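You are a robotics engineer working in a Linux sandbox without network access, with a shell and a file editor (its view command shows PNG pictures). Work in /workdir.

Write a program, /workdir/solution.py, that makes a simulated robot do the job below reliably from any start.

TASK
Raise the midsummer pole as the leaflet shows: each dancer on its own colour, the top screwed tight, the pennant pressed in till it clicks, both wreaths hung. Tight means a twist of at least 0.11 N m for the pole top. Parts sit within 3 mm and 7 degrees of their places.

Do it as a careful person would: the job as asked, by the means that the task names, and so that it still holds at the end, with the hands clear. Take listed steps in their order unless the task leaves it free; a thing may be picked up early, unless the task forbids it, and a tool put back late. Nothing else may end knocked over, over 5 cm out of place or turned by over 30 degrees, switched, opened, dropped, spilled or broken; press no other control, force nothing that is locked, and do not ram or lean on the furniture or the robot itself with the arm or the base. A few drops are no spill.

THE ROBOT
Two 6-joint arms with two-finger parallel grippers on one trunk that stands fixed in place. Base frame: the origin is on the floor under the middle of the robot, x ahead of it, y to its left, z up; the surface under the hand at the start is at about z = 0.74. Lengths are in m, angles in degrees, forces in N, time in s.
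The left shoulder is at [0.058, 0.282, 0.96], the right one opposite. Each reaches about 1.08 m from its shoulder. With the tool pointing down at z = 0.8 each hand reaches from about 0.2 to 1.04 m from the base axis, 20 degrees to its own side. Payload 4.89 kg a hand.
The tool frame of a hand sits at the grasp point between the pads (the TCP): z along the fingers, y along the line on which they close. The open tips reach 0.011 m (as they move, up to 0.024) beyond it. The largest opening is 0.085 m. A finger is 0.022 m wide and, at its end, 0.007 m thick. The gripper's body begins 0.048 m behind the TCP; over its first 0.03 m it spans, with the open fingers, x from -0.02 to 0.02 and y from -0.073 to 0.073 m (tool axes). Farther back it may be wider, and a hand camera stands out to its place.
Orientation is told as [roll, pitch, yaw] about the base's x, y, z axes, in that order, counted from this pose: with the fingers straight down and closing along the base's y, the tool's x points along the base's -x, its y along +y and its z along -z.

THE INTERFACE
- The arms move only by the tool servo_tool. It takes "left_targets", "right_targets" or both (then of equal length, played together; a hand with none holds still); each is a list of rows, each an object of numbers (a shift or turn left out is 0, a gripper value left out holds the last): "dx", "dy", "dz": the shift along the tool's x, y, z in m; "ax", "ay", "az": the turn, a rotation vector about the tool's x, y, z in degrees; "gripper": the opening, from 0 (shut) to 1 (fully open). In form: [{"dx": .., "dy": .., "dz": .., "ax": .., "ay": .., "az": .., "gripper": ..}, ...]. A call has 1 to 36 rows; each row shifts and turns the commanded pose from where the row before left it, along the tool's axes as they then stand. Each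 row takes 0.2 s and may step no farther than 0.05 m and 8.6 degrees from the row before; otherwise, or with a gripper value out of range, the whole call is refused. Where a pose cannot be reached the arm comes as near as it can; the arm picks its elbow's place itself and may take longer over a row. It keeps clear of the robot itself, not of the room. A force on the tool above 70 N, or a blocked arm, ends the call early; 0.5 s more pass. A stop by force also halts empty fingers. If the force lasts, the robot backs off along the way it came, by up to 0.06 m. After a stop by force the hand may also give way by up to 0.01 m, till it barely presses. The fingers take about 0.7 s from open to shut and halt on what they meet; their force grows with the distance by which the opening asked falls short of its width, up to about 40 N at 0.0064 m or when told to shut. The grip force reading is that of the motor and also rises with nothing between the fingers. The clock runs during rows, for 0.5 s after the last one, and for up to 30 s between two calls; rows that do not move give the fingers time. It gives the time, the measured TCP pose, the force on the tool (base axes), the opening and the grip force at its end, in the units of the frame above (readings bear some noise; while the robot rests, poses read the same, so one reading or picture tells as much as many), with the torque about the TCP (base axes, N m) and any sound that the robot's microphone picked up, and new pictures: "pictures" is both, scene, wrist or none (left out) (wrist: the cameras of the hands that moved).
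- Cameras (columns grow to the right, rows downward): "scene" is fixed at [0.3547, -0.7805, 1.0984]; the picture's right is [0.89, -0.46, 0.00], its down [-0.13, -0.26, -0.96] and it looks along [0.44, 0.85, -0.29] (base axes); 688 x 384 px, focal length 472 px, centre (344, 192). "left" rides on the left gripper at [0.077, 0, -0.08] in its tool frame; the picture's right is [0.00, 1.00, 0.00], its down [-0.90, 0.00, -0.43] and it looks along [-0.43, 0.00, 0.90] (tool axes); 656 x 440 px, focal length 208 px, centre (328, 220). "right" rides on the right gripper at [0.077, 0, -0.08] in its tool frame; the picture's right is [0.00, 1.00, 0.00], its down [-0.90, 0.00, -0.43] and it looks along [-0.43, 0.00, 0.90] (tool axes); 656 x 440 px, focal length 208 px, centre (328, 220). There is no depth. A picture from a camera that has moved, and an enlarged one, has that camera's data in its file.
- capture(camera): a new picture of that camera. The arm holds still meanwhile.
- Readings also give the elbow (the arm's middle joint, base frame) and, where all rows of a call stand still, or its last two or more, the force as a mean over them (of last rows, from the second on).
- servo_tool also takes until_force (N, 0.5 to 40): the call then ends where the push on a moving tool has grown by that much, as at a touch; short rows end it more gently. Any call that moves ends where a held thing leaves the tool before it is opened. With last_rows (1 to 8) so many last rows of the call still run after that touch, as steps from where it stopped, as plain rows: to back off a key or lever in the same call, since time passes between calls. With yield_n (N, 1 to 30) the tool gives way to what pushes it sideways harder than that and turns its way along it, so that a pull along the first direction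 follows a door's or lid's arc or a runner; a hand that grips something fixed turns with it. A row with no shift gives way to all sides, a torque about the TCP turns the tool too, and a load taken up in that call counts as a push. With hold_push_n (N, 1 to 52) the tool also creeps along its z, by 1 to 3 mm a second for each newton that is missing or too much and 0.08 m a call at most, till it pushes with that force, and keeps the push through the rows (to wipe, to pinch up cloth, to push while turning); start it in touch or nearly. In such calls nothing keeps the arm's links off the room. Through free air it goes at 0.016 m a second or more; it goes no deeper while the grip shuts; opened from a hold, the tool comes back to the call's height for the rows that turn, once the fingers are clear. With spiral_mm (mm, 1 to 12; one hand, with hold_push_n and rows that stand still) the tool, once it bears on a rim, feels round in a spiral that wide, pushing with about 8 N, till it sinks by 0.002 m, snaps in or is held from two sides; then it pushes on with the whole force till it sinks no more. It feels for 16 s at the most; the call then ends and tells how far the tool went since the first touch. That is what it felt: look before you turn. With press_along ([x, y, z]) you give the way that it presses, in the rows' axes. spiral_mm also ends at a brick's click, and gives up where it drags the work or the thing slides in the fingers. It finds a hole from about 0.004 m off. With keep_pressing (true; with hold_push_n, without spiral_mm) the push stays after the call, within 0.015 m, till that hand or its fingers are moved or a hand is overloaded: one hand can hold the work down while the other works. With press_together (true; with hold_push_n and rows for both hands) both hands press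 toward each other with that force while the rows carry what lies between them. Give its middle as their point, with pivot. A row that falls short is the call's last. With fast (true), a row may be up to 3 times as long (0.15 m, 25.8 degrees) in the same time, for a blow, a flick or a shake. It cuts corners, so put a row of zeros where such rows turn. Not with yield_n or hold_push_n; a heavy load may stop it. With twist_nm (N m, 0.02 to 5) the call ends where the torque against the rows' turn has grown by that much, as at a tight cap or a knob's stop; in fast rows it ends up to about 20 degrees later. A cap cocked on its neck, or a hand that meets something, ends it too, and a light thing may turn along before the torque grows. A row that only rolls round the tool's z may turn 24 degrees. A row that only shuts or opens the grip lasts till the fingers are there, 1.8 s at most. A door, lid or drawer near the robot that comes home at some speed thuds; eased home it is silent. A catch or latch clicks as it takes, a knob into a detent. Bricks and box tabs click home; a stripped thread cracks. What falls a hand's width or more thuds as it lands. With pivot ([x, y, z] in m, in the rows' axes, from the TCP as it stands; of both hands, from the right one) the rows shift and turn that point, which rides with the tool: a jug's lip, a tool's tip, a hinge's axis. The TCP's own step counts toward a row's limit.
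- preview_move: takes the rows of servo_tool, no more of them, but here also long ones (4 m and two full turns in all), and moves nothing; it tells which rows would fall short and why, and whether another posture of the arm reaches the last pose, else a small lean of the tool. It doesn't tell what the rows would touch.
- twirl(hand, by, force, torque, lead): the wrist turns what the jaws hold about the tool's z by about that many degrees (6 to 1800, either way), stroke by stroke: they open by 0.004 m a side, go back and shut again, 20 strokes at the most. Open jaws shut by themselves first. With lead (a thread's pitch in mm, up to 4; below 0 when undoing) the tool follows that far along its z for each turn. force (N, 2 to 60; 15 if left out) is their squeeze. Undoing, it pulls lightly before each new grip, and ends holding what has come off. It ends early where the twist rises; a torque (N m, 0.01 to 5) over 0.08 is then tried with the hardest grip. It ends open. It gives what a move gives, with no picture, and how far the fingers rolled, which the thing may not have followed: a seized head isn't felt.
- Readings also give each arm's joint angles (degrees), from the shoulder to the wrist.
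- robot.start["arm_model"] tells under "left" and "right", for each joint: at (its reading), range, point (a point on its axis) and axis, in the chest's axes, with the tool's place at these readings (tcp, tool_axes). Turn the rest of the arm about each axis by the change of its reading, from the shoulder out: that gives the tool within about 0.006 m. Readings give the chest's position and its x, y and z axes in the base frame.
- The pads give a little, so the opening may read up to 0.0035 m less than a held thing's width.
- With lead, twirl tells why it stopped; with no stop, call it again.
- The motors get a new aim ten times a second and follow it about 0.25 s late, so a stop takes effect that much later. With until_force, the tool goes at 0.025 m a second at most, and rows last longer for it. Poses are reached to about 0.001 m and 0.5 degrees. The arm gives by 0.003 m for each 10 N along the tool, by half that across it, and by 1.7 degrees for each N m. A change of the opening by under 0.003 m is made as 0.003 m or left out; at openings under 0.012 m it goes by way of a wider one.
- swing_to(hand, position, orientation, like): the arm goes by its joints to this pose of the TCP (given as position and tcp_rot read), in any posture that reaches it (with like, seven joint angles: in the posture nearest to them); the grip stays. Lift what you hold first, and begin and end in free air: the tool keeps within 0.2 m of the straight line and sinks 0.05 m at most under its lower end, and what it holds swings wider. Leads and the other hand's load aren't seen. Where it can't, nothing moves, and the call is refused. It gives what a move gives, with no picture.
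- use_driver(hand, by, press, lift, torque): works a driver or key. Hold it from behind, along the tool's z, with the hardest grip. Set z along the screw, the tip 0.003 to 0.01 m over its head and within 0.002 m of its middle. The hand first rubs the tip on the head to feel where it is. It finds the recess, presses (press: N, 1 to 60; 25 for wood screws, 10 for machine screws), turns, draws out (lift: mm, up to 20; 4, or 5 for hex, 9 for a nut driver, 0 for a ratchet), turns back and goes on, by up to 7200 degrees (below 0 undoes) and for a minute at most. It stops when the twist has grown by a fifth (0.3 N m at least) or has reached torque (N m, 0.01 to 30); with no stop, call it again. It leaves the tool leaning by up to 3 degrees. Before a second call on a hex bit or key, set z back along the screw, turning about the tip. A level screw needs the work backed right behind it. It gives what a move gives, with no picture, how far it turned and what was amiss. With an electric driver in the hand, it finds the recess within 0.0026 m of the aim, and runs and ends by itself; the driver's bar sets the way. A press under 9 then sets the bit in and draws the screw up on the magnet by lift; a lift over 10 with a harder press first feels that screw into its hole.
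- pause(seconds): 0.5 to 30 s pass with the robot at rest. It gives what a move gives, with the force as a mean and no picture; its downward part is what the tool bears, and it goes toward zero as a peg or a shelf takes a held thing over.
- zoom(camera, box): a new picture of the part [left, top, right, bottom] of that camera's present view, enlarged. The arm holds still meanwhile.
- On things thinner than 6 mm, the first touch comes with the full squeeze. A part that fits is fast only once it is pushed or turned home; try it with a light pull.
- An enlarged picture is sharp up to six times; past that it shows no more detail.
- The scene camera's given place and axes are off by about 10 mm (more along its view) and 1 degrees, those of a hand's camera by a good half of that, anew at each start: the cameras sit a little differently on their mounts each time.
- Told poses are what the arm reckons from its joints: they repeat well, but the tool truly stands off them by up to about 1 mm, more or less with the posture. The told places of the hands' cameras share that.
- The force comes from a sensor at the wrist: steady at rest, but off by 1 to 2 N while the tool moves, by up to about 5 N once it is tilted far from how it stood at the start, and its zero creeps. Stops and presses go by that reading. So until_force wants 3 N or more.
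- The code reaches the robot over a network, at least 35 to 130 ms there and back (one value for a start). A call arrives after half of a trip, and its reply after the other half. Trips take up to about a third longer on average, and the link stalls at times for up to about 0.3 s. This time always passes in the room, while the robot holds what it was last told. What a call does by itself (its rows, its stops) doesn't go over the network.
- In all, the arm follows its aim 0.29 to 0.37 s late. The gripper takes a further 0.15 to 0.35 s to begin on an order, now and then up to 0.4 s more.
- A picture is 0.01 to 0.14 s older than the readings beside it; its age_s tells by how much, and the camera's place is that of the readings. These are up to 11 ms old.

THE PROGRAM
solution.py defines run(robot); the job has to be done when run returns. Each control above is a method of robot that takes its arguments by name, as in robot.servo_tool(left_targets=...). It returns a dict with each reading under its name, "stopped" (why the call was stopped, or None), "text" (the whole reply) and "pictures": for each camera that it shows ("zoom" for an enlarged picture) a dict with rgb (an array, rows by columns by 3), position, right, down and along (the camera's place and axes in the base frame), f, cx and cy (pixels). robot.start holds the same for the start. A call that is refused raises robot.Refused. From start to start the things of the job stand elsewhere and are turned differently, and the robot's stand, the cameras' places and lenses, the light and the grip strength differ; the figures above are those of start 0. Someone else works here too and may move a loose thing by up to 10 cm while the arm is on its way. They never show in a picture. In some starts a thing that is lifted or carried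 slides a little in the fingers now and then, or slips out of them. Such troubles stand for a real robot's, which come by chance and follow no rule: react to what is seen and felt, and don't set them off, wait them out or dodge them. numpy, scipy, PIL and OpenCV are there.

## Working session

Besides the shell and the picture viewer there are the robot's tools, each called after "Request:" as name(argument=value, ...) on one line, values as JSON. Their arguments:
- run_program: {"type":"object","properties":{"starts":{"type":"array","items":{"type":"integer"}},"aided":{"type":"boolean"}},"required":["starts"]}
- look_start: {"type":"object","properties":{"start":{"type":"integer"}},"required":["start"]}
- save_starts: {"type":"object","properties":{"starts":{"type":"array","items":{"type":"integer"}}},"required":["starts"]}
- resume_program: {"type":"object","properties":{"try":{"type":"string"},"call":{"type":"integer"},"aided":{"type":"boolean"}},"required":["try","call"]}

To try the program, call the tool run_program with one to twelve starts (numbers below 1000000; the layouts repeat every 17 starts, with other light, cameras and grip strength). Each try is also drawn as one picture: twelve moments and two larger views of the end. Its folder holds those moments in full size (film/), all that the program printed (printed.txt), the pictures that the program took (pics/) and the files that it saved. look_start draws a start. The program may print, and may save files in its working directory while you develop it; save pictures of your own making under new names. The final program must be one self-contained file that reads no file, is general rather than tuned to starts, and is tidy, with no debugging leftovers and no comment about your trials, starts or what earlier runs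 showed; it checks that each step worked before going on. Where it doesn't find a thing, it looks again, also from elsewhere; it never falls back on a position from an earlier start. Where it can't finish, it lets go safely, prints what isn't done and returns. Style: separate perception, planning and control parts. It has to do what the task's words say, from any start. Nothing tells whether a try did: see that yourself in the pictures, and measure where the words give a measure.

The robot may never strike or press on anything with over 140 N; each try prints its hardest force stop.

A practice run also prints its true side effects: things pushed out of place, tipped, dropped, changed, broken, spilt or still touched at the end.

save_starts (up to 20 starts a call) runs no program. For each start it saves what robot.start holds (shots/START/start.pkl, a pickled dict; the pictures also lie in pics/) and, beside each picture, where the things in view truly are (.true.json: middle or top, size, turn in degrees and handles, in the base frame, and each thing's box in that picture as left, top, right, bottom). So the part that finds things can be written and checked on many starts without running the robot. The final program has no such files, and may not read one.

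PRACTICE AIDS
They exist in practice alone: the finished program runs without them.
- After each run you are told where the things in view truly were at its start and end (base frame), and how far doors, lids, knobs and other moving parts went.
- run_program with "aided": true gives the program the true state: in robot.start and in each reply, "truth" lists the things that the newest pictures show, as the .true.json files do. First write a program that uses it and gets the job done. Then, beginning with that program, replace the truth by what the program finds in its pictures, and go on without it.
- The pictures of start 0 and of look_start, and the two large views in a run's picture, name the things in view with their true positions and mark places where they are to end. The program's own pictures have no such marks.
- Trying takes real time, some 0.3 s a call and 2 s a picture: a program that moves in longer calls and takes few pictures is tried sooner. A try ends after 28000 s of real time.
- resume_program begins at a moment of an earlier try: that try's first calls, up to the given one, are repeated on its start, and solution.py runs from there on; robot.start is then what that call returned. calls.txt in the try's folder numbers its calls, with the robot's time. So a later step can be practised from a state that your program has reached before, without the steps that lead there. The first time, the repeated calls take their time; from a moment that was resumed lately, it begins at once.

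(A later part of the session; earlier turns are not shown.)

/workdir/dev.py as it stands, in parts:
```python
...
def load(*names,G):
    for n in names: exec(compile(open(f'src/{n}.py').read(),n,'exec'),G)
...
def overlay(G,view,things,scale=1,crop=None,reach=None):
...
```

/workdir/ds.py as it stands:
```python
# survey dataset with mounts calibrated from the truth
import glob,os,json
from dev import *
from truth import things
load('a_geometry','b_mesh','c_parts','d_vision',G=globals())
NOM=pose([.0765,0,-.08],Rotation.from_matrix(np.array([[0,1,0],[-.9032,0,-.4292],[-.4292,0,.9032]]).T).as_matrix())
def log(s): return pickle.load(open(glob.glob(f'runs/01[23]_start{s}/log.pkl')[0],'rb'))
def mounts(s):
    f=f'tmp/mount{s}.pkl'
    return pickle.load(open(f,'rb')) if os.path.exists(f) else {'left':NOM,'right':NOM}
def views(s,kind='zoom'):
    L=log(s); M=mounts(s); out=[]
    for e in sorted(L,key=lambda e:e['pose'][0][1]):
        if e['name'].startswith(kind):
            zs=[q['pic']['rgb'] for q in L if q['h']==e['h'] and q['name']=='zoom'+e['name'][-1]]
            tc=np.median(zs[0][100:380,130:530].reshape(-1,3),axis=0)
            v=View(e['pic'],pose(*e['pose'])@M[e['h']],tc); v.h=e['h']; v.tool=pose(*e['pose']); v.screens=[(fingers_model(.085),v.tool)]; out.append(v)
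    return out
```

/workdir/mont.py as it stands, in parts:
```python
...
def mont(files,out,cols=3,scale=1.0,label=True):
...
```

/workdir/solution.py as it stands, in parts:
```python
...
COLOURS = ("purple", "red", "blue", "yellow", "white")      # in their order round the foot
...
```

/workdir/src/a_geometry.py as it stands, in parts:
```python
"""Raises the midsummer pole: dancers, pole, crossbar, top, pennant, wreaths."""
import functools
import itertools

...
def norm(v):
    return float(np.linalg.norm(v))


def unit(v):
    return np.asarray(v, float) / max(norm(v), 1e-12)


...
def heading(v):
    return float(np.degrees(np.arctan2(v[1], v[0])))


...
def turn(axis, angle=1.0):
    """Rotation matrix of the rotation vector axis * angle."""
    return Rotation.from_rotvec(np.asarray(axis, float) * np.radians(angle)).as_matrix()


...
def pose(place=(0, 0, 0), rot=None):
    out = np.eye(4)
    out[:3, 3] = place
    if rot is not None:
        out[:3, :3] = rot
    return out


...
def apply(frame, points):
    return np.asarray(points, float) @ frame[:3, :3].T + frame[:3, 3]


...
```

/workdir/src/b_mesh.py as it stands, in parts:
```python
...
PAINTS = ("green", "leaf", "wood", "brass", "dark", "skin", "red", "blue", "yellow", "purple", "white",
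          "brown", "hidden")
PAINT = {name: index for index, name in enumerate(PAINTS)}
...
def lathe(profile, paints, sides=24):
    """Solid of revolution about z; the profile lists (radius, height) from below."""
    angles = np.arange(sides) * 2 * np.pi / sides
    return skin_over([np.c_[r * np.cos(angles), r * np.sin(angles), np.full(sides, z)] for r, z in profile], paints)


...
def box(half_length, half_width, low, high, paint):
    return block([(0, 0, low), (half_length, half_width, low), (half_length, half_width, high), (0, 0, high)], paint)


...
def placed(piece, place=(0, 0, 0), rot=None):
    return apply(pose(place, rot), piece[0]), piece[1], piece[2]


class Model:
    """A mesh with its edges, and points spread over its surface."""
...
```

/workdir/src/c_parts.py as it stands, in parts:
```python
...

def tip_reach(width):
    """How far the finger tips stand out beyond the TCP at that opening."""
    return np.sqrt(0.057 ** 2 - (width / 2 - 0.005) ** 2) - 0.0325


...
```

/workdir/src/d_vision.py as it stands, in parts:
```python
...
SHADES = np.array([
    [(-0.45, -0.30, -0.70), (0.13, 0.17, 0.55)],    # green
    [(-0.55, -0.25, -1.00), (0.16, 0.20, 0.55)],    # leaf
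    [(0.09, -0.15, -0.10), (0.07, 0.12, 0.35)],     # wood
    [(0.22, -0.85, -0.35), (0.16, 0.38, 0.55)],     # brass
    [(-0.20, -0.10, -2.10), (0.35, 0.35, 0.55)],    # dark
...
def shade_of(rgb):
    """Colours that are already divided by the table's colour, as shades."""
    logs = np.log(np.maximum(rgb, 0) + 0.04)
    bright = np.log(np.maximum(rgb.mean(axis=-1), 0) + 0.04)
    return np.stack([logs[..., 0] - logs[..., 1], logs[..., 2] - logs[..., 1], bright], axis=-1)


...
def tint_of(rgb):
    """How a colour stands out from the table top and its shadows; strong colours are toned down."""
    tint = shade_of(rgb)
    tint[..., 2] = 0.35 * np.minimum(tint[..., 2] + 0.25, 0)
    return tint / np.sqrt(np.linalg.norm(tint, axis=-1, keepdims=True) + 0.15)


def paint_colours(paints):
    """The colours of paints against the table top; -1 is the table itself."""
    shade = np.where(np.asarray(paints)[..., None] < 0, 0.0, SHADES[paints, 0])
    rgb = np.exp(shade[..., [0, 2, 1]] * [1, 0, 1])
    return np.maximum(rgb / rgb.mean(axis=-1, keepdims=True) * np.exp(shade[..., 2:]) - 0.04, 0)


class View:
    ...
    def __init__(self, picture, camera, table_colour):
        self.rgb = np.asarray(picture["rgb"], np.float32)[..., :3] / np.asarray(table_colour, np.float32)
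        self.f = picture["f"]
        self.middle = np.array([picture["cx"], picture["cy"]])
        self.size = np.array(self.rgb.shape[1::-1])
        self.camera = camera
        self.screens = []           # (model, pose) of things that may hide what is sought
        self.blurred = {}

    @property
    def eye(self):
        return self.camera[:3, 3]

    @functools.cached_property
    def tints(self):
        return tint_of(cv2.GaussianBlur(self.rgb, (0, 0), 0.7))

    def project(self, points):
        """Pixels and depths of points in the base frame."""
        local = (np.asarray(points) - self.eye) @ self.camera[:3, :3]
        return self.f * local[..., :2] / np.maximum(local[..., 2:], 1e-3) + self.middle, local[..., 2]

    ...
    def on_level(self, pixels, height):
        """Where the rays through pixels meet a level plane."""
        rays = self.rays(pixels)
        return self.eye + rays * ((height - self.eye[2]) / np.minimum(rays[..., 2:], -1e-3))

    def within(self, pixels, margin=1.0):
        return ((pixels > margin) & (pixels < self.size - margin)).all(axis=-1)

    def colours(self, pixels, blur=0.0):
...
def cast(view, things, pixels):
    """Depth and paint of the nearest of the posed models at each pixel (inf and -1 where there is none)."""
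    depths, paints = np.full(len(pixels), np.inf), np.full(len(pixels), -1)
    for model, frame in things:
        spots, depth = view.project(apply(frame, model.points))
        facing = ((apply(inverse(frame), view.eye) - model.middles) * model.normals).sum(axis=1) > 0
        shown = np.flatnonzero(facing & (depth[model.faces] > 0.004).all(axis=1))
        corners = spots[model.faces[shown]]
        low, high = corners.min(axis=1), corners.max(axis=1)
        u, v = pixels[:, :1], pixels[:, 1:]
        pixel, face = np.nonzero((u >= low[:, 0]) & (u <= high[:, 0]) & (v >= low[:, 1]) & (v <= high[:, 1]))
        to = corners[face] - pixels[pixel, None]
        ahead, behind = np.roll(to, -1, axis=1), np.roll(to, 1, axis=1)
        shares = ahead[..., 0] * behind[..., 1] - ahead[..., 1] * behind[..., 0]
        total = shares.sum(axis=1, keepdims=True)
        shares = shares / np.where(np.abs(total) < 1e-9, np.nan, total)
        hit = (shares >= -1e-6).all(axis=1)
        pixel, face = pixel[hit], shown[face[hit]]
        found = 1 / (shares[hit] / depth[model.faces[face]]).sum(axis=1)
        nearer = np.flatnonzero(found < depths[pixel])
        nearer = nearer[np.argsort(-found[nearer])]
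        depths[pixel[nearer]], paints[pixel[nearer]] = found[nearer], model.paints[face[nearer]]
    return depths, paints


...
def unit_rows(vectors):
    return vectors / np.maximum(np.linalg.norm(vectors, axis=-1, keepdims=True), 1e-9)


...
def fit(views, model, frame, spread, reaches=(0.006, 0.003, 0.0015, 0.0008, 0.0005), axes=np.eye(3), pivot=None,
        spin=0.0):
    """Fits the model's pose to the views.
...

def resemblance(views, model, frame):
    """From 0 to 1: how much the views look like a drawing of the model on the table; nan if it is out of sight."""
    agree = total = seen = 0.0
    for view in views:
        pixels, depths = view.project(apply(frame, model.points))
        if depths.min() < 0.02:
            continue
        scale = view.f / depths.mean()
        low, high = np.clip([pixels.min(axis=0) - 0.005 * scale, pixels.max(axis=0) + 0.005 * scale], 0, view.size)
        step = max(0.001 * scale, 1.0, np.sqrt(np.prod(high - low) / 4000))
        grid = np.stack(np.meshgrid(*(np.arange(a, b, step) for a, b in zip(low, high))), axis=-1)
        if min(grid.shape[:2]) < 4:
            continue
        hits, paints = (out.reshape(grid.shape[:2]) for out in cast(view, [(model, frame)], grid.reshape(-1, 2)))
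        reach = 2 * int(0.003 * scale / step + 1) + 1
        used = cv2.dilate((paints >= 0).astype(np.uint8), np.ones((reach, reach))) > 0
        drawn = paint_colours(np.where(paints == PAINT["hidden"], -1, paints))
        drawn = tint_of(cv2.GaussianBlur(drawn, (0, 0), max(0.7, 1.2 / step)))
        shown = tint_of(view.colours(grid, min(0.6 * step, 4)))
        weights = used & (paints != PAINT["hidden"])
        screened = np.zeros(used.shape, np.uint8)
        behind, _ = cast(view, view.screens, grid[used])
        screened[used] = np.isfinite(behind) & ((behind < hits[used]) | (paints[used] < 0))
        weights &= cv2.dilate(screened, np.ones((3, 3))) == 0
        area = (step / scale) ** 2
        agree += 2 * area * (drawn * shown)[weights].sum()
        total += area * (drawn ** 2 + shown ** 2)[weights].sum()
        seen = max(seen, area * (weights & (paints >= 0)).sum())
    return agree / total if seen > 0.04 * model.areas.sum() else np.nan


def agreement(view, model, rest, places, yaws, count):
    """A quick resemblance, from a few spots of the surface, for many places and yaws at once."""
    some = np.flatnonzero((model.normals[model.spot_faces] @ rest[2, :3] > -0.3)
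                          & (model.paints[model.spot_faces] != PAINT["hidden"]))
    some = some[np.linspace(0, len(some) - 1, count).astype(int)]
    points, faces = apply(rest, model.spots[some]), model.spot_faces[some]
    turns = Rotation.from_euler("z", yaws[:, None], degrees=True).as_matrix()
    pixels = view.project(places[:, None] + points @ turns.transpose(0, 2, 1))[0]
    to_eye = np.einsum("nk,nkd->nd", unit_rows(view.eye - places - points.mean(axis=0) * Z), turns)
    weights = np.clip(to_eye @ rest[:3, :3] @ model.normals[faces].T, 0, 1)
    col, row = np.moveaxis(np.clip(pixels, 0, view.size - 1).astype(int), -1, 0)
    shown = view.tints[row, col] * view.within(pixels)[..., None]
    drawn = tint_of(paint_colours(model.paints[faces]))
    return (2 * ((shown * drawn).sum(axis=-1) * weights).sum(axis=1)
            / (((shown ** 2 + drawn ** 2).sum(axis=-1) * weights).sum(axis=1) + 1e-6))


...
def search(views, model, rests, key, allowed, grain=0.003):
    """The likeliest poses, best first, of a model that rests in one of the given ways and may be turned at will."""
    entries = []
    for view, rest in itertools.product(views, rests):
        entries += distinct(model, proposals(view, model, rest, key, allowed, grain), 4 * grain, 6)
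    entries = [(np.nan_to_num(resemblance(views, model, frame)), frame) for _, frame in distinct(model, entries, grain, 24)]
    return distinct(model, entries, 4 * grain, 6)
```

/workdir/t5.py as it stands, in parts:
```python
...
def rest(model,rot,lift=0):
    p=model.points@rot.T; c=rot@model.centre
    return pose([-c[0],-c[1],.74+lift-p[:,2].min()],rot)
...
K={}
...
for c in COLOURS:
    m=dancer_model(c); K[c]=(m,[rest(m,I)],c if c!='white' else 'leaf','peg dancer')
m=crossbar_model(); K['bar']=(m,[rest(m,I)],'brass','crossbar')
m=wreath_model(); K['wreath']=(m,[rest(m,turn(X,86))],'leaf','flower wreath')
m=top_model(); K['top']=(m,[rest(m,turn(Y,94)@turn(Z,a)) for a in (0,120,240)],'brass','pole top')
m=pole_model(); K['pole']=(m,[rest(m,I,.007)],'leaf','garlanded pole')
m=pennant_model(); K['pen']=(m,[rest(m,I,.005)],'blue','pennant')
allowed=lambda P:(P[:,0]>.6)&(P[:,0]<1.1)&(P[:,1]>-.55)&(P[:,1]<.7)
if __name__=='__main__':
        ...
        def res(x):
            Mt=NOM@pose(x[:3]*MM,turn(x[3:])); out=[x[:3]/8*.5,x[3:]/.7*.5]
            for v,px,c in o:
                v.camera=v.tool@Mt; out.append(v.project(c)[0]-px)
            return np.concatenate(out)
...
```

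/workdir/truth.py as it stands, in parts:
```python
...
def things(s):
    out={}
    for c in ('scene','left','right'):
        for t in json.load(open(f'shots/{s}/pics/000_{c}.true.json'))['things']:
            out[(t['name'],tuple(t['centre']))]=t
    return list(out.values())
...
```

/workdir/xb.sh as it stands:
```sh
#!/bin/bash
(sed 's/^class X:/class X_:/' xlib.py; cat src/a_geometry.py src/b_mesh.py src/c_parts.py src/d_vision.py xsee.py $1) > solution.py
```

View /workdir/tmp/m.png

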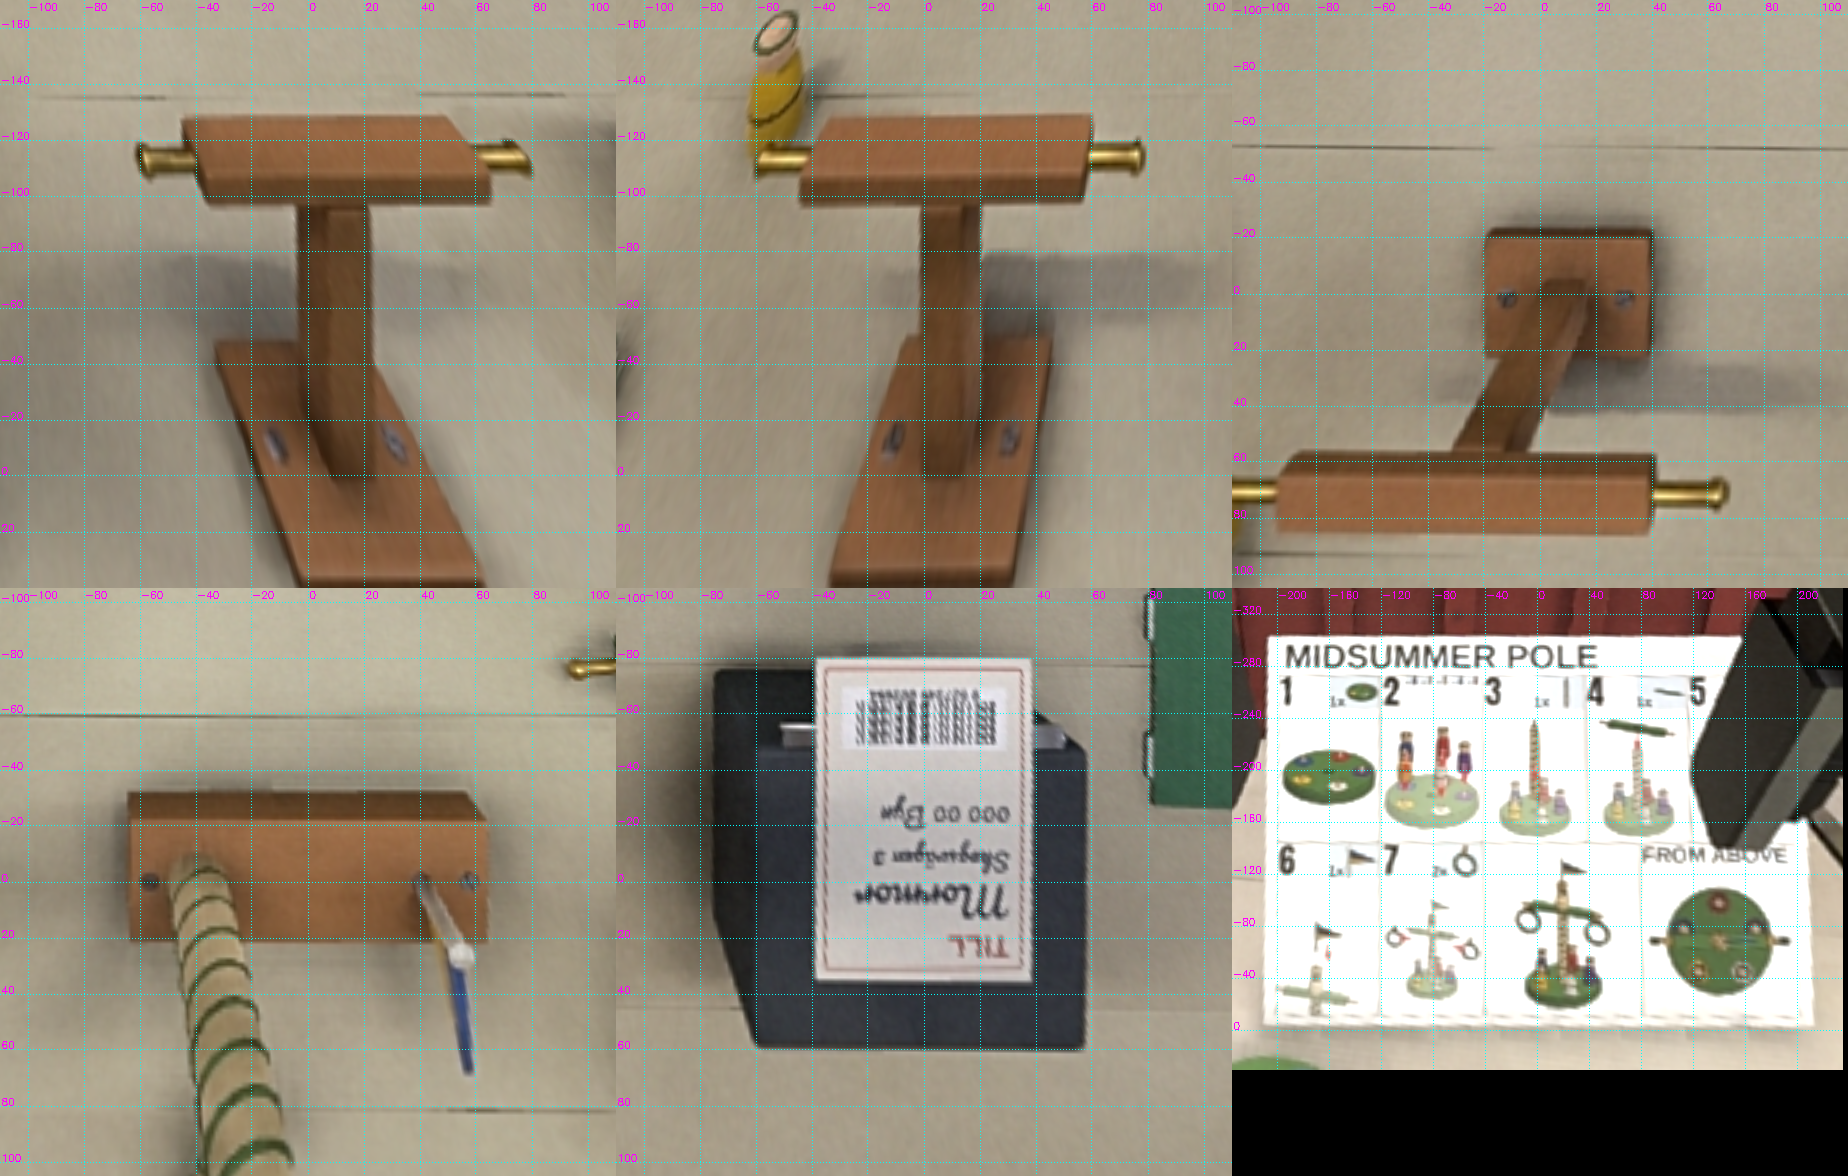

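```bash
cd /workdir && python3 - <<'E'
s=open('src/c_parts.py').read()
a=s.index('def tip_reach')
s=s[:a]+'''def rack_model():
    return Model(box(64, 22, 0, 24, "brown"))


def stand_model():
    pin = lathe([(3, 50), (3, 65), (4, 68), (0, 70)], "brass", 8)
    return Model(box(30, 22, 0, 10, "brown"), box(8, 8, 10, 107, "brown"), box(50, 8, 107, 119, "brown"),
                 placed(pin, (0, 0, 113), turn(Y, 90)), placed(pin, (0, 0, 113), turn(Y, -90)))


def feeder_model():
    return Model(box(60, 54, 0, 74, "slate"), placed(box(38, 57, 74.5, 75.5, "white"), (0, -28, 0)))


def leaflet_model():
    """The leaning sheet with its large green figures; y points away from the reader."""
    pieces = [placed(box(210, 150, -2, 0, "white"), (0, 150, 0))]
    for x, y, wide, high in ((139, 68, 40, 40), (-160, 194, 36, 21), (20, 33, 30, 16)):
        points, faces, paints = lathe([(1, 0.2), (0, 0.2)], "green")
        pieces.append((points * (wide, high, 1) + (x, y, 0), faces, paints))
    return Model(*[placed(piece, rot=turn(X, 63)) for piece in pieces])


'''+s[a:]
open('src/c_parts.py','w').write(s)
s=open('src/b_mesh.py').read().replace('"brown", "hidden")','"brown", "slate", "hidden")'); open('src/b_mesh.py','w').write(s)
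s=open('src/d_vision.py').read()
s=s.replace('''# brown
''','''# brown
    [(-0.20, 0.35, -1.20), (0.15, 0.20, 0.55)],     # slate
''')
a=s.index('def resemblance'); b=s.index('def agreement')
s=s[:a]+'''def resemblance(views, model, frame):
    """Up to 1: how well the model explains what stands out from the known things; nan if it is out of sight."""
    agree = total = seen = 0.0
    for view in views:
        pixels, depths = view.project(apply(frame, model.points))
        if depths.min() < 0.02:
            continue
        scale = view.f / depths.mean()
        low, high = np.clip([pixels.min(axis=0) - 0.005 * scale, pixels.max(axis=0) + 0.005 * scale], 0, view.size)
        step = max(0.001 * scale, 1.0, np.sqrt(np.prod(high - low) / 4000))
        grid = np.stack(np.meshgrid(*(np.arange(a, b, step) for a, b in zip(low, high))), axis=-1)
        if min(grid.shape[:2]) < 4:
            continue
        depth, paint, other_depth, other_paint = (out.reshape(grid.shape[:2]) for things in ([(model, frame)], view.screens)
                                                  for out in cast(view, things, grid.reshape(-1, 2)))
        shows = depth < other_depth + 0.001
        shows &= np.isfinite(depth)
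        both = np.where(shows, paint, other_paint)
        margin = np.ones((2 * int(0.003 * scale / step + 1) + 1,) * 2)
        used = (cv2.dilate(shows.astype(np.uint8), margin) > 0) & (shows | ~np.isfinite(depth))
        used &= cv2.dilate((both == PAINT["hidden"]).astype(np.uint8), np.ones((3, 3))) == 0
        drawn, known = (tint_of(cv2.GaussianBlur(paint_colours(paints), (0, 0), max(0.7, 1.2 / step)))
                        for paints in (both, np.where(shows & (other_paint == PAINT["hidden"]), -1, other_paint)))
        drawn, shown = (drawn - known)[used], (tint_of(view.colours(grid, min(0.6 * step, 4))) - known)[used]
        area = (step / scale) ** 2
        agree += 2 * area * (drawn * shown).sum()
        total += area * (drawn ** 2 + shown ** 2).sum()
        seen = max(seen, area * (used & shows).sum())
    return agree / total if seen > 0.04 * model.areas.sum() else np.nan


'''+s[b:]
# cull things that are nowhere near the pixels
s=s.replace('''        spots, depth = view.project(apply(frame, model.points))
        facing =''','''        spots, depth = view.project(apply(frame, model.points))
        if not len(pixels) or (spots.min(axis=0) > pixels.max(axis=0)).any() or (spots.max(axis=0) < pixels.min(axis=0)).any():
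            continue
        facing =''',1)
open('src/d_vision.py','w').write(s)
s=open('t5.py').read()
s=s.replace("K={}\n","""K={}
m=leaflet_model(); K['leaflet']=(m,[rest(m,I)],'green','leaflet')
m=rack_model(); K['rack']=(m,[rest(m,I)],'brown','rack')
m=stand_model(); K['stand']=(m,[rest(m,I)],'brown','stand')
m=feeder_model(); K['feeder']=(m,[rest(m,I)],'slate','label feeder')
""").replace("for a in (0,120,240)","for a in (0,60,120)").replace("rest(m,I,.007)","rest(m,I,.0065)")
open('t5.py','w').write(s)
E
cat > t6.py <<'E'
from t5 import *
FX=('leaflet','rack','stand','feeder')
for s in map(int,sys.argv[1:]):
    vs=views(s); ws=views(s,'wide'); T=things(s); th=[]; print(s,end=': '); res={}; t00=time.time()
    off=[t for t in T if t['name']=='garlanded pole'][0]['centre'][1]+.29
    T=[t for t in T if t['name']!='label feeder']+[dict(name='rack',centre=[.81,-.25+off,.752]),dict(name='stand',centre=[.81,.37+off,.8]),dict(name='label feeder',centre=[.8,.62+off,.777])]
    for k,(m,rs,key,name) in K.items():
        al=(lambda P:(P[:,0]>.6)&(P[:,0]<1.3)&(P[:,1]>-.55)&(P[:,1]<.85)) if k in FX else allowed
        t0=time.time(); fr=search(ws if k=='leaflet' else vs,m,rs,key,al,.007 if k in FX else .003); t1=time.time(); good=[];bad=[0]
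        if k=='leaflet':
            sc,f=fr[0]; print('leaflet %.2f'%sc,np.round(f[:2,3],3),int(heading(f[:3,0])),end=' '); good=[(sc,f,0)]
        else:
          for sc,f in fr:
            c=apply(f,m.centre); d=min(norm(t['centre']-c) for t in T if t['name']==name)
            if d>.02: bad.append(sc)
            elif all(norm(c-apply(g[1],m.centre))>.03 for g in good): good.append((sc,f,d))
          good=good[:2 if k=='wreath' else 1]
          if not good or len(good)<1+(k=='wreath') or good[-1][0]<max(bad)+.15 or good[-1][0]<.6 or max(g[2] for g in good)>(.012 if k in FX else .005): print(k,' '.join('%.2f(%d)'%(g[0],g[2]*1e3) for g in good),'/%.2f'%max(bad),end=' | ')
        for g in good:
            th.append((m,g[1])); res.setdefault(k,[]).append(g[1])
            for v in vs+ws: v.screens.append((m,g[1]))
    print('t%.0f'%(time.time()-t00),flush=True); pickle.dump(res,open(f'tmp/found{s}.pkl','wb'))
E
export OMP_NUM_THREADS=1 OPENBLAS_NUM_THREADS=1; (python3 t6.py 0 1 2 3 4 5 6 7 8 > tmp/a.txt 2>&1 & python3 t6.py 9 10 11 12 13 14 15 16 > tmp/b.txt 2>&1; wait); cat tmp/a.txt tmp/b.txt
```

```text
0: leaflet 0.54 [ 1.08 -0.04] 126 rack 0.92(2) /0.80 | feeder 0.75(5) /0.71 | wreath 0.77(3) 0.63(5) /0.45 | pole  /0.38 | t44
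1: leaflet 0.48 [0.95 0.36] 105 rack 0.91(2) /0.83 | feeder 0.82(0) /0.73 | wreath  /0.21 | pole 0.75(6) /0.50 | t43
2: leaflet 0.19 [0.92 0.26] -153 rack 0.90(4) /0.83 | feeder 0.81(1) /0.71 | white 0.59(0) /0.36 | wreath  /0.00 | top  /0.29 | pole  /0.48 | t43
3: leaflet 0.40 [0.94 0.39] 114 rack 0.91(2) /0.79 | feeder 0.80(8) /0.73 | white 0.42(0) /0.36 | top  /0.32 | pole  /0.36 | t44
4: leaflet 0.59 [0.98 0.1 ] 105 rack 0.91(1) /0.80 | feeder 0.85(3) /0.76 | wreath 0.82(3) /0.53 | pole  /0.33 | t46
5: leaflet 0.54 [1.33 0.88] 66 feeder 0.76(4) /0.73 | white  /0.35 | wreath  /0.57 | pole  /0.36 | pen  /0.63 | t45
6: leaflet 0.48 [0.96 0.1 ] 105 rack 0.91(4) /0.84 | feeder 0.80(3) /0.73 | wreath  /0.00 | pole  /0.37 | t48
7: leaflet 0.51 [0.97 0.38] 105 rack 0.92(1) /0.83 | feeder 0.79(4) /0.72 | wreath  /0.17 | pole  /0.35 | t48
8: leaflet 0.24 [0.81 0.69] -158 feeder 0.81(5) /0.77 | white  /0.45 | wreath 0.74(2) /0.00 | top  /0.42 | pole  /0.41 | t43
9: leaflet 0.25 [1.22 0.02] 29 rack 0.91(4) /0.84 | feeder 0.80(2) /0.73 | pole  /0.39 | t44
10: leaflet 0.27 [0.82 0.67] -167 rack 0.89(4) /0.82 | feeder 0.79(8) /0.77 | wreath  /0.18 | pole  /0.33 | pen 0.75(5) /0.57 | t37
11: leaflet 0.55 [0.99 0.37] 99 rack 0.91(2) /0.85 | feeder 0.78(2) /0.68 | white 0.55(1) /0.43 | wreath  /0.45 | pole  /0.38 | t45
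12: leaflet 0.30 [1.04 0.32] -144 rack 0.91(2) /0.83 | feeder 0.81(2) /0.71 | white 0.57(0) /0.34 | wreath  /0.00 | pole  /0.35 | t47
13: leaflet 0.55 [0.97 0.05] 99 rack 0.91(2) /0.80 | feeder 0.81(4) /0.76 | wreath 0.80(4) 0.73(5) /0.00 | pole  /0.35 | pen 0.72(4) /0.60 | t44
14: leaflet 0.48 [1.37 0.91] 69 rack 0.91(1) /0.81 | feeder 0.82(2) /0.70 | wreath 0.77(3) /0.56 | pole  /0.33 | t45
15: leaflet 0.35 [1.02 0.21] 138 rack 0.91(1) /0.81 | feeder 0.78(5) /0.74 | white 0.37(2) /0.37 | wreath 0.79(3) 0.74(10) /0.00 | pole 0.59(14) /0.35 | t43
16: leaflet 0.30 [0.93 0.52] 81 rack 0.93(1) /0.83 | feeder 0.83(4) /0.77 | white  /0.38 | wreath 0.66(5) /0.55 | pole  /0.34 | t47
```

```bash
cd /workdir && python3 - <<'E'
s=open('src/d_vision.py').read()
a=s.index('def agreement'); 
s=s[:a]+'''def probes(model, rest, count):
    """A few spots of each paint of a resting model, and some just off its surface: points, normals, paints."""
    points, normals = apply(rest, model.spots), model.normals[model.spot_faces] @ rest[:3, :3].T
    paints = model.paints[model.spot_faces]
    usable = (normals[:, 2] > -0.4) & (paints != PAINT["hidden"])
    weights = np.cumsum(usable / np.sqrt(np.bincount(paints)[paints]))
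    on = np.searchsorted(weights, (np.arange(count) + 0.5) / count * weights[-1])
    beside = points + 0.004 * normals
    off = np.flatnonzero(usable & (normals[:, 2] < 0.7) & (cKDTree(points).query(beside)[0] > 0.0035))
    off = off[np.linspace(0, len(off) - 1, min(count // 2, len(off))).astype(int)]
    return np.r_[points[on], beside[off]], normals[np.r_[on, off]], np.r_[paints[on], np.full(len(off), -1)]


def agreement(view, points, normals, paints, places, yaws):
    """A quick resemblance, from probes alone, for many places and yaws at once."""
    turns = Rotation.from_euler("z", yaws[:, None], degrees=True).as_matrix()
    pixels = view.project(places[:, None] + points @ turns.transpose(0, 2, 1))[0]
    facing = np.einsum("nk,nkd->nd", unit_rows(view.eye - places - points.mean(axis=0) * Z), turns) @ normals.T
    weights = np.maximum(np.where(paints < 0, 1.5 - 3 * np.abs(facing), facing), 0)
    col, row = np.moveaxis(np.clip(pixels, 0, view.size - 1).astype(int), -1, 0)
    shown, drawn = view.tints[row, col] * view.within(pixels)[..., None], tint_of(paint_colours(paints))
    agree = np.einsum("nk,nkd,kd->n", weights, shown, drawn)
    return 2 * agree / (np.einsum("nk,nkd,nkd->n", weights, shown, shown) + weights @ (drawn ** 2).sum(axis=1) + 1e-6)


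def best_by_cell(places, scores, cell, each, count):
    """Indices of the best scores, with only so many from each cell of the table."""
    cells = np.round(places[:, :2] / cell) @ [1, 1e4]
    order = np.lexsort((-scores, cells))
    order = order[np.arange(len(order)) - np.searchsorted(cells[order], cells[order]) < each]
    return order[np.argsort(-scores[order])[:count]]


def proposals(view, model, rest, key, allowed, grain):
    """Poses, with their quick scores, that put a spot of the key paint on a pixel of about that colour."""
    keyed = np.flatnonzero(model.paints[model.spot_faces] == PAINT[key])
    points = apply(rest, model.spots[keyed])
    anchor = points[np.argmax(model.normals[model.spot_faces[keyed]] @ rest[2, :3] + 20 * points[:, 2])]
    sought = tint_of(paint_colours(PAINT[key]))
    along = view.tints @ unit(sought)
    like = (along > 0.45 * norm(sought)) & (along > 0.85 * np.linalg.norm(view.tints, axis=-1))
    ground = view.on_level(np.argwhere(like)[:, ::-1] + 0.5, anchor[2])
    ground = ground[np.unique(np.round(ground[:, :2] / grain) @ [1, 1e4], return_index=True)[1]]
    ground = ground[allowed(ground)]
    if not len(ground):
        return []
    steps = int(np.clip(1.2 * np.pi * np.linalg.norm(apply(rest, model.points)[:, :2], axis=1).max() / grain, 8, 90))
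    circle = np.arange(steps) * 360 / steps
    places = (ground[:, None] - np.array([turn(Z, yaw) @ anchor for yaw in circle])).reshape(-1, 3)
    yaws = np.tile(circle, len(ground))
    for count, each, keep in ((20, 60, 2500), (160, 2, 40)):
        probed = probes(model, rest, count)
        scores = np.concatenate([agreement(view, *probed, places[at:at + 5000], yaws[at:at + 5000])
                                 for at in range(0, len(places), 5000)])
        best = best_by_cell(places, scores, 5 * grain, each, keep)
        places, yaws, scores = places[best], yaws[best], scores[best]
    return [(score, pose(place, turn(Z, yaw)) @ rest) for score, place, yaw in zip(scores, places, yaws)]


def distinct(model, entries, spacing, count):
    """The best of the (score, pose) entries, leaving out those that are close to a better one."""
    kept, marks = [], np.zeros((0, 8, 3))
    for score, frame in sorted(entries, key=lambda entry: -entry[0]):
        mark = apply(frame, model.spots[::len(model.spots) // 8][:8])
        if len(kept) < count and (np.linalg.norm(marks - mark, axis=-1).max(axis=-1) > spacing).all():
            kept.append((score, frame))
            marks = np.vstack([marks, mark[None]])
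    return kept


def search(views, model, rests, key, allowed, grain=0.003):
    """The likeliest poses, best first, of a model that rests in one of the given ways and may be turned at will."""
    entries = [entry for view, rest in itertools.product(views, rests)
               for entry in proposals(view, model, rest, key, allowed, grain)]
    entries = distinct(model, entries, grain, 400)
    places = np.array([apply(frame, model.centre) for _, frame in entries]).reshape(-1, 3)
    chosen = best_by_cell(places, np.array([score for score, _ in entries]), 15 * grain, 4, 30)
    entries = [(np.nan_to_num(resemblance(views, model, entries[index][1])), entries[index][1]) for index in chosen]
    return distinct(model, entries, 4 * grain, 8)
'''
open('src/d_vision.py','w').write(s)
s=open('t5.py').read()
s=s.replace("c if c!='white' else 'leaf'","c if c!='white' else 'skin'").replace("[rest(m,I,.0065)],'leaf'","[rest(m,I,.0065)],'brass'").replace("[rest(m,turn(X,86))],'leaf'","[rest(m,turn(X,86))],'yellow'")
open('t5.py','w').write(s)
s=open('t6.py').read().replace("or good[-1][0]<max(bad)+.15","or good[-1][0]<max(bad)+(.03 if k in FX else .15)")
open('t6.py','w').write(s)
E
export OMP_NUM_THREADS=1 OPENBLAS_NUM_THREADS=1; (python3 t6.py 0 1 2 3 4 5 6 7 8 > tmp/a.txt 2>&1 & python3 t6.py 9 10 11 12 13 14 15 16 > tmp/b.txt 2>&1; wait); cat tmp/a.txt tmp/b.txt
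```

```text
0: leaflet 0.77 [ 0.92 -0.14] -84 white 0.70(1) /0.73 | t38
1: leaflet 0.72 [1.09 0.07] -108 white 0.82(0) /0.68 | t38
2: leaflet 0.67 [1.07 0.13] -72 white 0.79(0) /0.73 | t39
3: leaflet 0.77 [1.09 0.08] -91 top  /0.40 | t42
4: leaflet 0.79 [ 1.03 -0.17] -87 white 0.81(0) /0.82 | t37
5: leaflet 0.77 [ 0.94 -0.12] -96 t38
6: leaflet 0.76 [1.07 0.07] -100 purple 0.85(1) /0.72 | white 0.76(0) /0.84 | t37
7: leaflet 0.79 [1.01 0.12] -91 white 0.72(0) /0.79 | t37
8: leaflet 0.78 [1.09 0.07] -96 white 0.75(1) /0.61 | wreath 0.85(1) 0.67(5) /0.05 | top  /0.45 | t35
9: leaflet 0.74 [1.07 0.05] -87 white 0.76(0) /0.70 | t34
10: leaflet 0.78 [1.08 0.1 ] -76 pen 0.68(6) /0.26 | t38
11: leaflet 0.70 [1.02 0.15] -96 white 0.76(0) /0.73 | wreath 0.86(2) 0.85(5) /0.02 | t39
12: leaflet 0.75 [1.1 0.2] -104 white 0.74(0) /0.67 | t42
13: leaflet 0.75 [1.05 0.04] -80 white 0.80(0) /0.76 | t37
14: leaflet 0.78 [ 1.11 -0.04] -91 t37
15: leaflet 0.80 [ 1.06 -0.04] -80 white  /0.74 | t34
16: leaflet 0.78 [1.   0.03] -91 white 0.81(0) /0.71 | top 0.82(0) /0.70 | t34
```

```bash
cd /workdir && python3 - <<'E'
from t5 import *
ims=[]
for s,P in ((3,[.923,-.278,.752]),(8,[.914,-.075,.752]),(15,[.895,.388,.766]),(6,[.882,-.222,.752])):
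    for v in views(s):
        px=v.project(np.array(P))[0]
        if v.within(px,10):
            im=overlay(globals(),v,[],4); im=np.pad(im,((200,200),(200,200),(0,0))); x,y=(px*4).astype(int)+200; ims.append(im[y-150:y+150,x-150:x+150])
mont(ims,'tmp/m.png',6,1)
for s,P in ((3,[.923,-.278,.752]),(8,[.914,-.075,.752])):
    vs=views(s); m,rs,key,_=K['top']; near=lambda Q:np.linalg.norm((Q-P)[:,:2],axis=1)<.04
    print([ (round(a,2),np.round(apply(f,m.centre),3),int(heading(f[:3,2]))) for a,f in search(vs,m,rs,key,near)][:3])
E
```

```text
[(np.float64(0.79), array([ 0.92, -0.28,  0.75]), -19), (np.float64(0.75), array([ 0.92, -0.28,  0.75]), -19), (np.float64(0.67), array([ 0.92, -0.29,  0.75]), 19)]
[(np.float64(0.87), array([ 0.92, -0.08,  0.75]), 19), (np.float64(0.87), array([ 0.91, -0.08,  0.75]), 19), (np.float64(0.78), array([ 0.91, -0.07,  0.75]), 0)]
```

View /workdir/tmp/m.png

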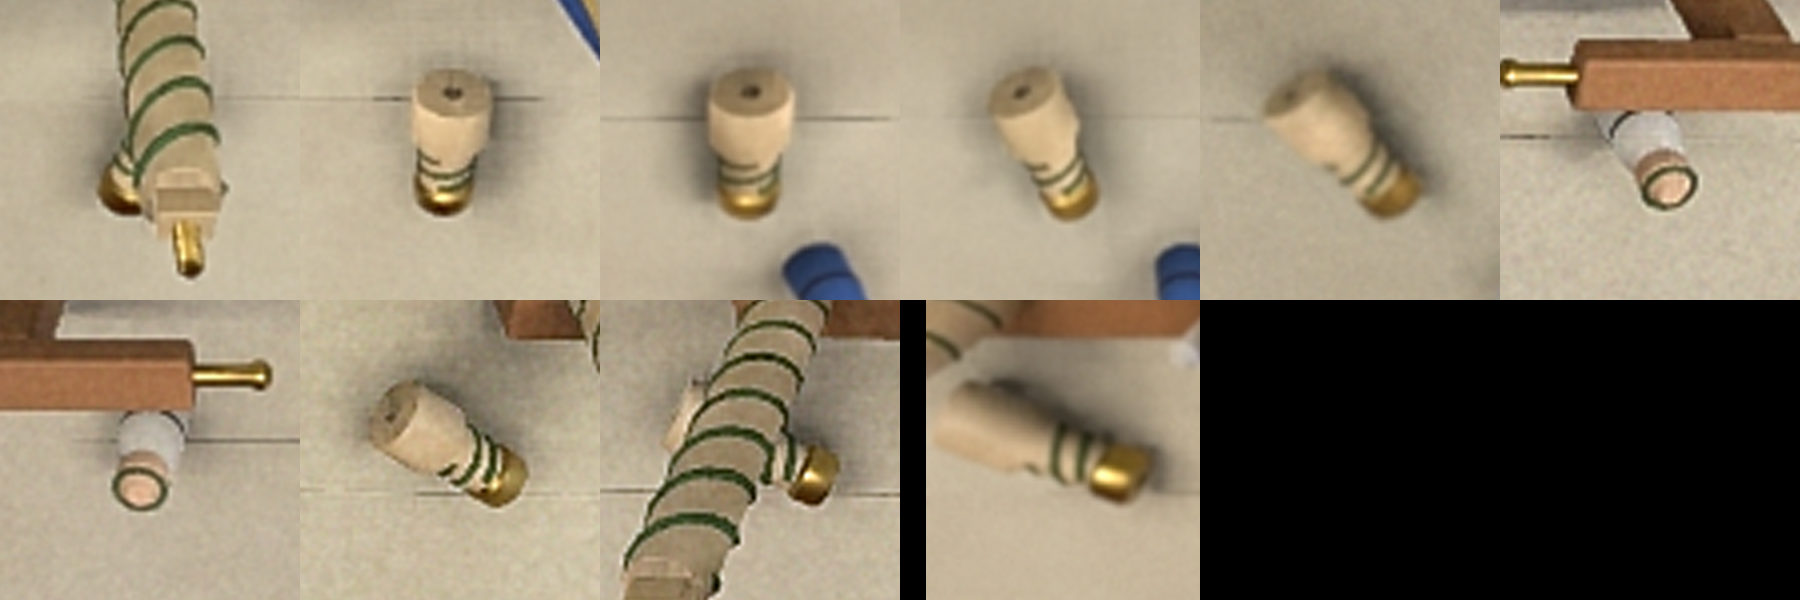

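```bash
cd /workdir && python3 - <<'E'
s=open('src/d_vision.py').read()
a=s.index('    @functools.cached_property'); b=s.index('    def project(self')
s=s[:a]+s[b:]
s=s.replace('''        self.blurred = {}
''','''        self.blurred, self.tints, self.explained = {}, None, 0
''')
s=s.replace('''def probes(model, rest, count):''','''def blank_known(view):
    """Works out the view's tints, and blanks them where they are those of the known things."""
    if view.tints is None:
        view.tints = tint_of(cv2.GaussianBlur(view.rgb, (0, 0), 0.7))
    for model, frame in view.screens[view.explained:]:
        pixels = view.project(apply(frame, model.points))[0]
        low, high = np.clip([pixels.min(axis=0) - 3, pixels.max(axis=0) + 3], 0, view.size).astype(int)
        if (high - low).min() > 3:
            grid = np.stack(np.meshgrid(*(np.arange(a, b, 2) + 1.0 for a, b in zip(low, high))), axis=-1)
            paints = np.concatenate([cast(view, [(model, frame)], part)[1] for part in
                                     np.array_split(grid.reshape(-1, 2), grid.size // 8000 + 1)]).reshape(grid.shape[:2])
            tints = view.tints[low[1]:high[1], low[0]:high[0]]
            for paint in np.unique(paints[paints >= 0]):
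                where = cv2.dilate(np.kron(paints == paint, np.ones((2, 2))).astype(np.uint8), np.ones((5, 5))) > 0
                alike = tints @ unit(tint_of(paint_colours(paint))) > 0.8 * np.linalg.norm(tints, axis=-1)
                tints[where[:len(tints), :tints.shape[1]] & (alike | (paint == PAINT["hidden"]))] = 0
    view.explained = len(view.screens)


def probes(model, rest, count):''')
s=s.replace('''    entries = [entry for view, rest in itertools''','''    for view in views:
        blank_known(view)
    entries = [entry for view, rest in itertools''')
open('src/d_vision.py','w').write(s)
s=open('src/a_geometry.py').read().replace('import functools\n',''); open('src/a_geometry.py','w').write(s)
s=open('t5.py').read().replace("allowed=lambda","K['white']=K.pop('white')\nallowed=lambda")
s=s.replace("K['white']=K.pop('white')","for k in ('pole','pen','top','white'): K[k]=K.pop(k)")
open('t5.py','w').write(s)
E
export OMP_NUM_THREADS=1 OPENBLAS_NUM_THREADS=1; (python3 t6.py 0 1 2 3 4 5 6 7 8 > tmp/a.txt 2>&1 & python3 t6.py 9 10 11 12 13 14 15 16 > tmp/b.txt 2>&1; wait); cat tmp/a.txt tmp/b.txt
cat > t11.py <<'E'
from t5 import *
acc={}
for s in range(17):
    F=pickle.load(open(f'tmp/found{s}.pkl','rb')); vs=views(s); th=[(k,K[k][0],f) for k in F for f in F[k]]
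    for i,(k,m,f) in enumerate(th):
        for v in vs: v.screens=v.screens[:1]+[(a,b) for j,(_,a,b) in enumerate(th) if j!=i]
        f=fit(vs,m,f,[.003,.003,.0003,.3,.3,5],reaches=(.003,.002),spin=30*(k=='top')).frame if k!='leaflet' else f
        for v in vs:
            px,d=v.project(apply(f,m.spots)); ok=v.within(px,4)
            if ok.sum()<20: continue
            px=px[ok]; P=[cast(v,[(m,f)]+v.screens,px+o) for o in ((0,0),(1.7,0),(-1.7,0),(0,1.7),(0,-1.7))]
            p=m.paints[m.spot_faces][ok]; g=np.all([q[1]==p for q in P],0)&(np.abs(P[0][0]-d[ok])<.001)
            for a in np.unique(p[g]):
                x=shade_of(v.colours(px[g&(p==a)])); acc.setdefault((PAINTS[a],'dancer' if k in COLOURS else k),[]).append(x[::max(1,len(x)//12)])
for k in sorted(acc):
    x=np.vstack(acc[k])
    if len(x)>20 and k[0]!='hidden': q=np.percentile(x,[5,50,95],axis=0); print(k,len(x),q[1],'sd',(q[2]-q[0])/3.3,' now',SHADES[PAINT[k[0]],0])
E
python3 t11.py
```

```text
0: leaflet 0.77 [ 0.92 -0.14] -84 white 0.70(1) /0.74 | t25
1: leaflet 0.72 [1.09 0.07] -108 t26
2: leaflet 0.67 [1.07 0.14] -72 t26
3: leaflet 0.77 [1.09 0.08] -91 t22
4: leaflet 0.78 [ 1.03 -0.17] -87 white 0.81(0) /0.74 | t22
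5: leaflet 0.77 [ 0.94 -0.11] -100 white 0.81(1) /0.74 | t21
6: leaflet 0.76 [1.07 0.07] -100 purple 0.85(1) /0.75 | top 0.84(2) /0.71 | white 0.76(0) /0.65 | t27
7: leaflet 0.79 [1.01 0.12] -91 white 0.72(0) /0.76 | t28
8: leaflet 0.78 [1.09 0.07] -96 wreath 0.85(1) 0.67(5) /0.36 | white 0.75(1) /0.67 | t26
9: leaflet 0.74 [1.07 0.05] -87 white 0.76(0) /0.71 | t26
10: leaflet 0.79 [1.09 0.1 ] -76 pen 0.68(6) /0.26 | t27
11: leaflet 0.70 [1.02 0.15] -96 wreath 0.86(2) 0.85(5) /0.45 | top 0.91(1) /0.78 | white 0.76(0) /0.67 | t28
12: leaflet 0.75 [1.1 0.2] -104 top 0.91(1) /0.76 | white 0.74(0) /0.68 | t25
13: leaflet 0.75 [1.05 0.04] -80 top 0.86(1) /0.73 | white 0.80(0) /0.71 | t27
14: leaflet 0.79 [ 1.09 -0.04] -91 white 0.72(0) /0.64 | t21
15: leaflet 0.80 [ 1.06 -0.04] -80 bar 0.89(2) /0.74 | white 0.73(1) /0.71 | t26
16: leaflet 0.78 [1.   0.03] -91 white 0.81(0) /0.70 | t26
('blue', 'dancer') 669 [-0.31  0.51 -0.81] sd [0.11 0.1  0.2 ]  now [-0.6   0.68 -0.7 ]
('blue', 'foot') 185 [-0.44  0.61 -0.54] sd [0.05 0.03 0.08]  now [-0.6   0.68 -0.7 ]
('blue', 'pen') 521 [-0.27  0.52 -0.7 ] sd [0.11 0.11 0.14]  now [-0.6   0.68 -0.7 ]
('brass', 'bar') 241 [ 0.13 -0.48 -0.39] sd [0.06 0.24 0.41]  now [ 0.22 -0.85 -0.35]
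('brass', 'pole') 69 [ 0.13 -0.53 -0.11] sd [0.06 0.19 0.41]  now [ 0.22 -0.85 -0.35]
('brass', 'stand') 53 [ 0.13 -0.43 -0.52] sd [0.12 0.21 0.47]  now [ 0.22 -0.85 -0.35]
('brass', 'top') 620 [ 0.17 -0.6  -0.58] sd [0.07 0.17 0.37]  now [ 0.22 -0.85 -0.35]
('brass', 'wreath') 1118 [ 0.18 -0.59 -0.81] sd [0.06 0.24 0.45]  now [ 0.22 -0.85 -0.35]
('brown', 'rack') 634 [ 0.29 -0.3  -0.71] sd [0.02 0.05 0.2 ]  now [ 0.42 -0.35 -0.5 ]
('brown', 'stand') 494 [ 0.29 -0.28 -0.67] sd [0.05 0.08 0.24]  now [ 0.42 -0.35 -0.5 ]
('dark', 'bar') 201 [-0.14 -0.26 -1.41] sd [0.14 0.29 0.47]  now [-0.2 -0.1 -2.1]
('dark', 'foot') 22 [-0.38 -0.65 -1.78] sd [0.08 0.21 0.22]  now [-0.2 -0.1 -2.1]
('green', 'bar') 564 [-0.29 -0.35 -0.55] sd [0.03 0.06 0.25]  now [-0.45 -0.3  -0.7 ]
('green', 'foot') 847 [-0.29 -0.36 -0.56] sd [0.04 0.05 0.23]  now [-0.45 -0.3  -0.7 ]
('green', 'leaflet') 491 [-0.23 -0.3  -0.72] sd [0.12 0.15 0.19]  now [-0.45 -0.3  -0.7 ]
('leaf', 'dancer') 84 [-0.17 -0.28 -0.78] sd [0.07 0.08 0.15]  now [-0.55 -0.25 -1.  ]
('leaf', 'top') 55 [-0.14 -0.34 -0.81] sd [0.09 0.11 0.22]  now [-0.55 -0.25 -1.  ]
('leaf', 'wreath') 1265 [-0.32 -0.32 -0.82] sd [0.07 0.09 0.16]  now [-0.55 -0.25 -1.  ]
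('purple', 'dancer') 659 [ 0.27  0.64 -0.78] sd [0.06 0.13 0.18]  now [ 0.33  0.78 -0.65]
('purple', 'foot') 177 [ 0.3   0.76 -0.48] sd [0.03 0.04 0.09]  now [ 0.33  0.78 -0.65]
('red', 'dancer') 638 [ 0.92 -0.06 -0.87] sd [0.18 0.05 0.16]  now [ 1.1   0.   -0.65]
('red', 'foot') 226 [ 1.05  0.01 -0.63] sd [0.08 0.04 0.09]  now [ 1.1   0.   -0.65]
('skin', 'dancer') 3638 [ 0.13 -0.08 -0.06] sd [0.02 0.04 0.17]  now [ 0.2 -0.1 -0.1]
('slate', 'feeder') 367 [-0.07  0.11 -1.28] sd [0.04 0.06 0.27]  now [-0.2   0.35 -1.2 ]
('white', 'dancer') 615 [-0.02  0.04 -0.09] sd [0.02 0.03 0.2 ]  now [-0.03  0.07  0.  ]
('white', 'feeder') 252 [-0.03  0.1   0.31] sd [0.03 0.02 0.19]  now [-0.03  0.07  0.  ]
('white', 'foot') 255 [-0.02  0.09  0.23] sd [0.01 0.01 0.08]  now [-0.03  0.07  0.  ]
('white', 'leaflet') 945 [-0.03  0.08  0.28] sd [0.02 0.04 0.21]  now [-0.03  0.07  0.  ]
('white', 'pen') 657 [ 0.03 -0.01 -0.26] sd [0.05 0.07 0.27]  now [-0.03  0.07  0.  ]
('white', 'wreath') 265 [-0.03  0.08  0.25] sd [0.01 0.02 0.07]  now [-0.03  0.07  0.  ]
('wood', 'pole') 485 [ 0.08 -0.17 -0.18] sd [0.03 0.04 0.16]  now [ 0.09 -0.15 -0.1 ]
('wood', 'top') 583 [ 0.08 -0.13  0.01] sd [0.02 0.03 0.18]  now [ 0.09 -0.15 -0.1 ]
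('yellow', 'dancer') 625 [ 0.16 -0.95 -0.46] sd [0.02 0.19 0.17]  now [ 0.17 -1.1  -0.2 ]
('yellow', 'foot') 203 [ 0.16 -1.04 -0.19] sd [0.02 0.11 0.07]  now [ 0.17 -1.1  -0.2 ]
('yellow', 'pen') 289 [ 0.17 -0.91 -0.46] sd [0.02 0.25 0.12]  now [ 0.17 -1.1  -0.2 ]
('yellow', 'wreath') 252 [ 0.13 -0.82 -0.15] sd [0.02 0.13 0.09]  now [ 0.17 -1.1  -0.2 ]
```

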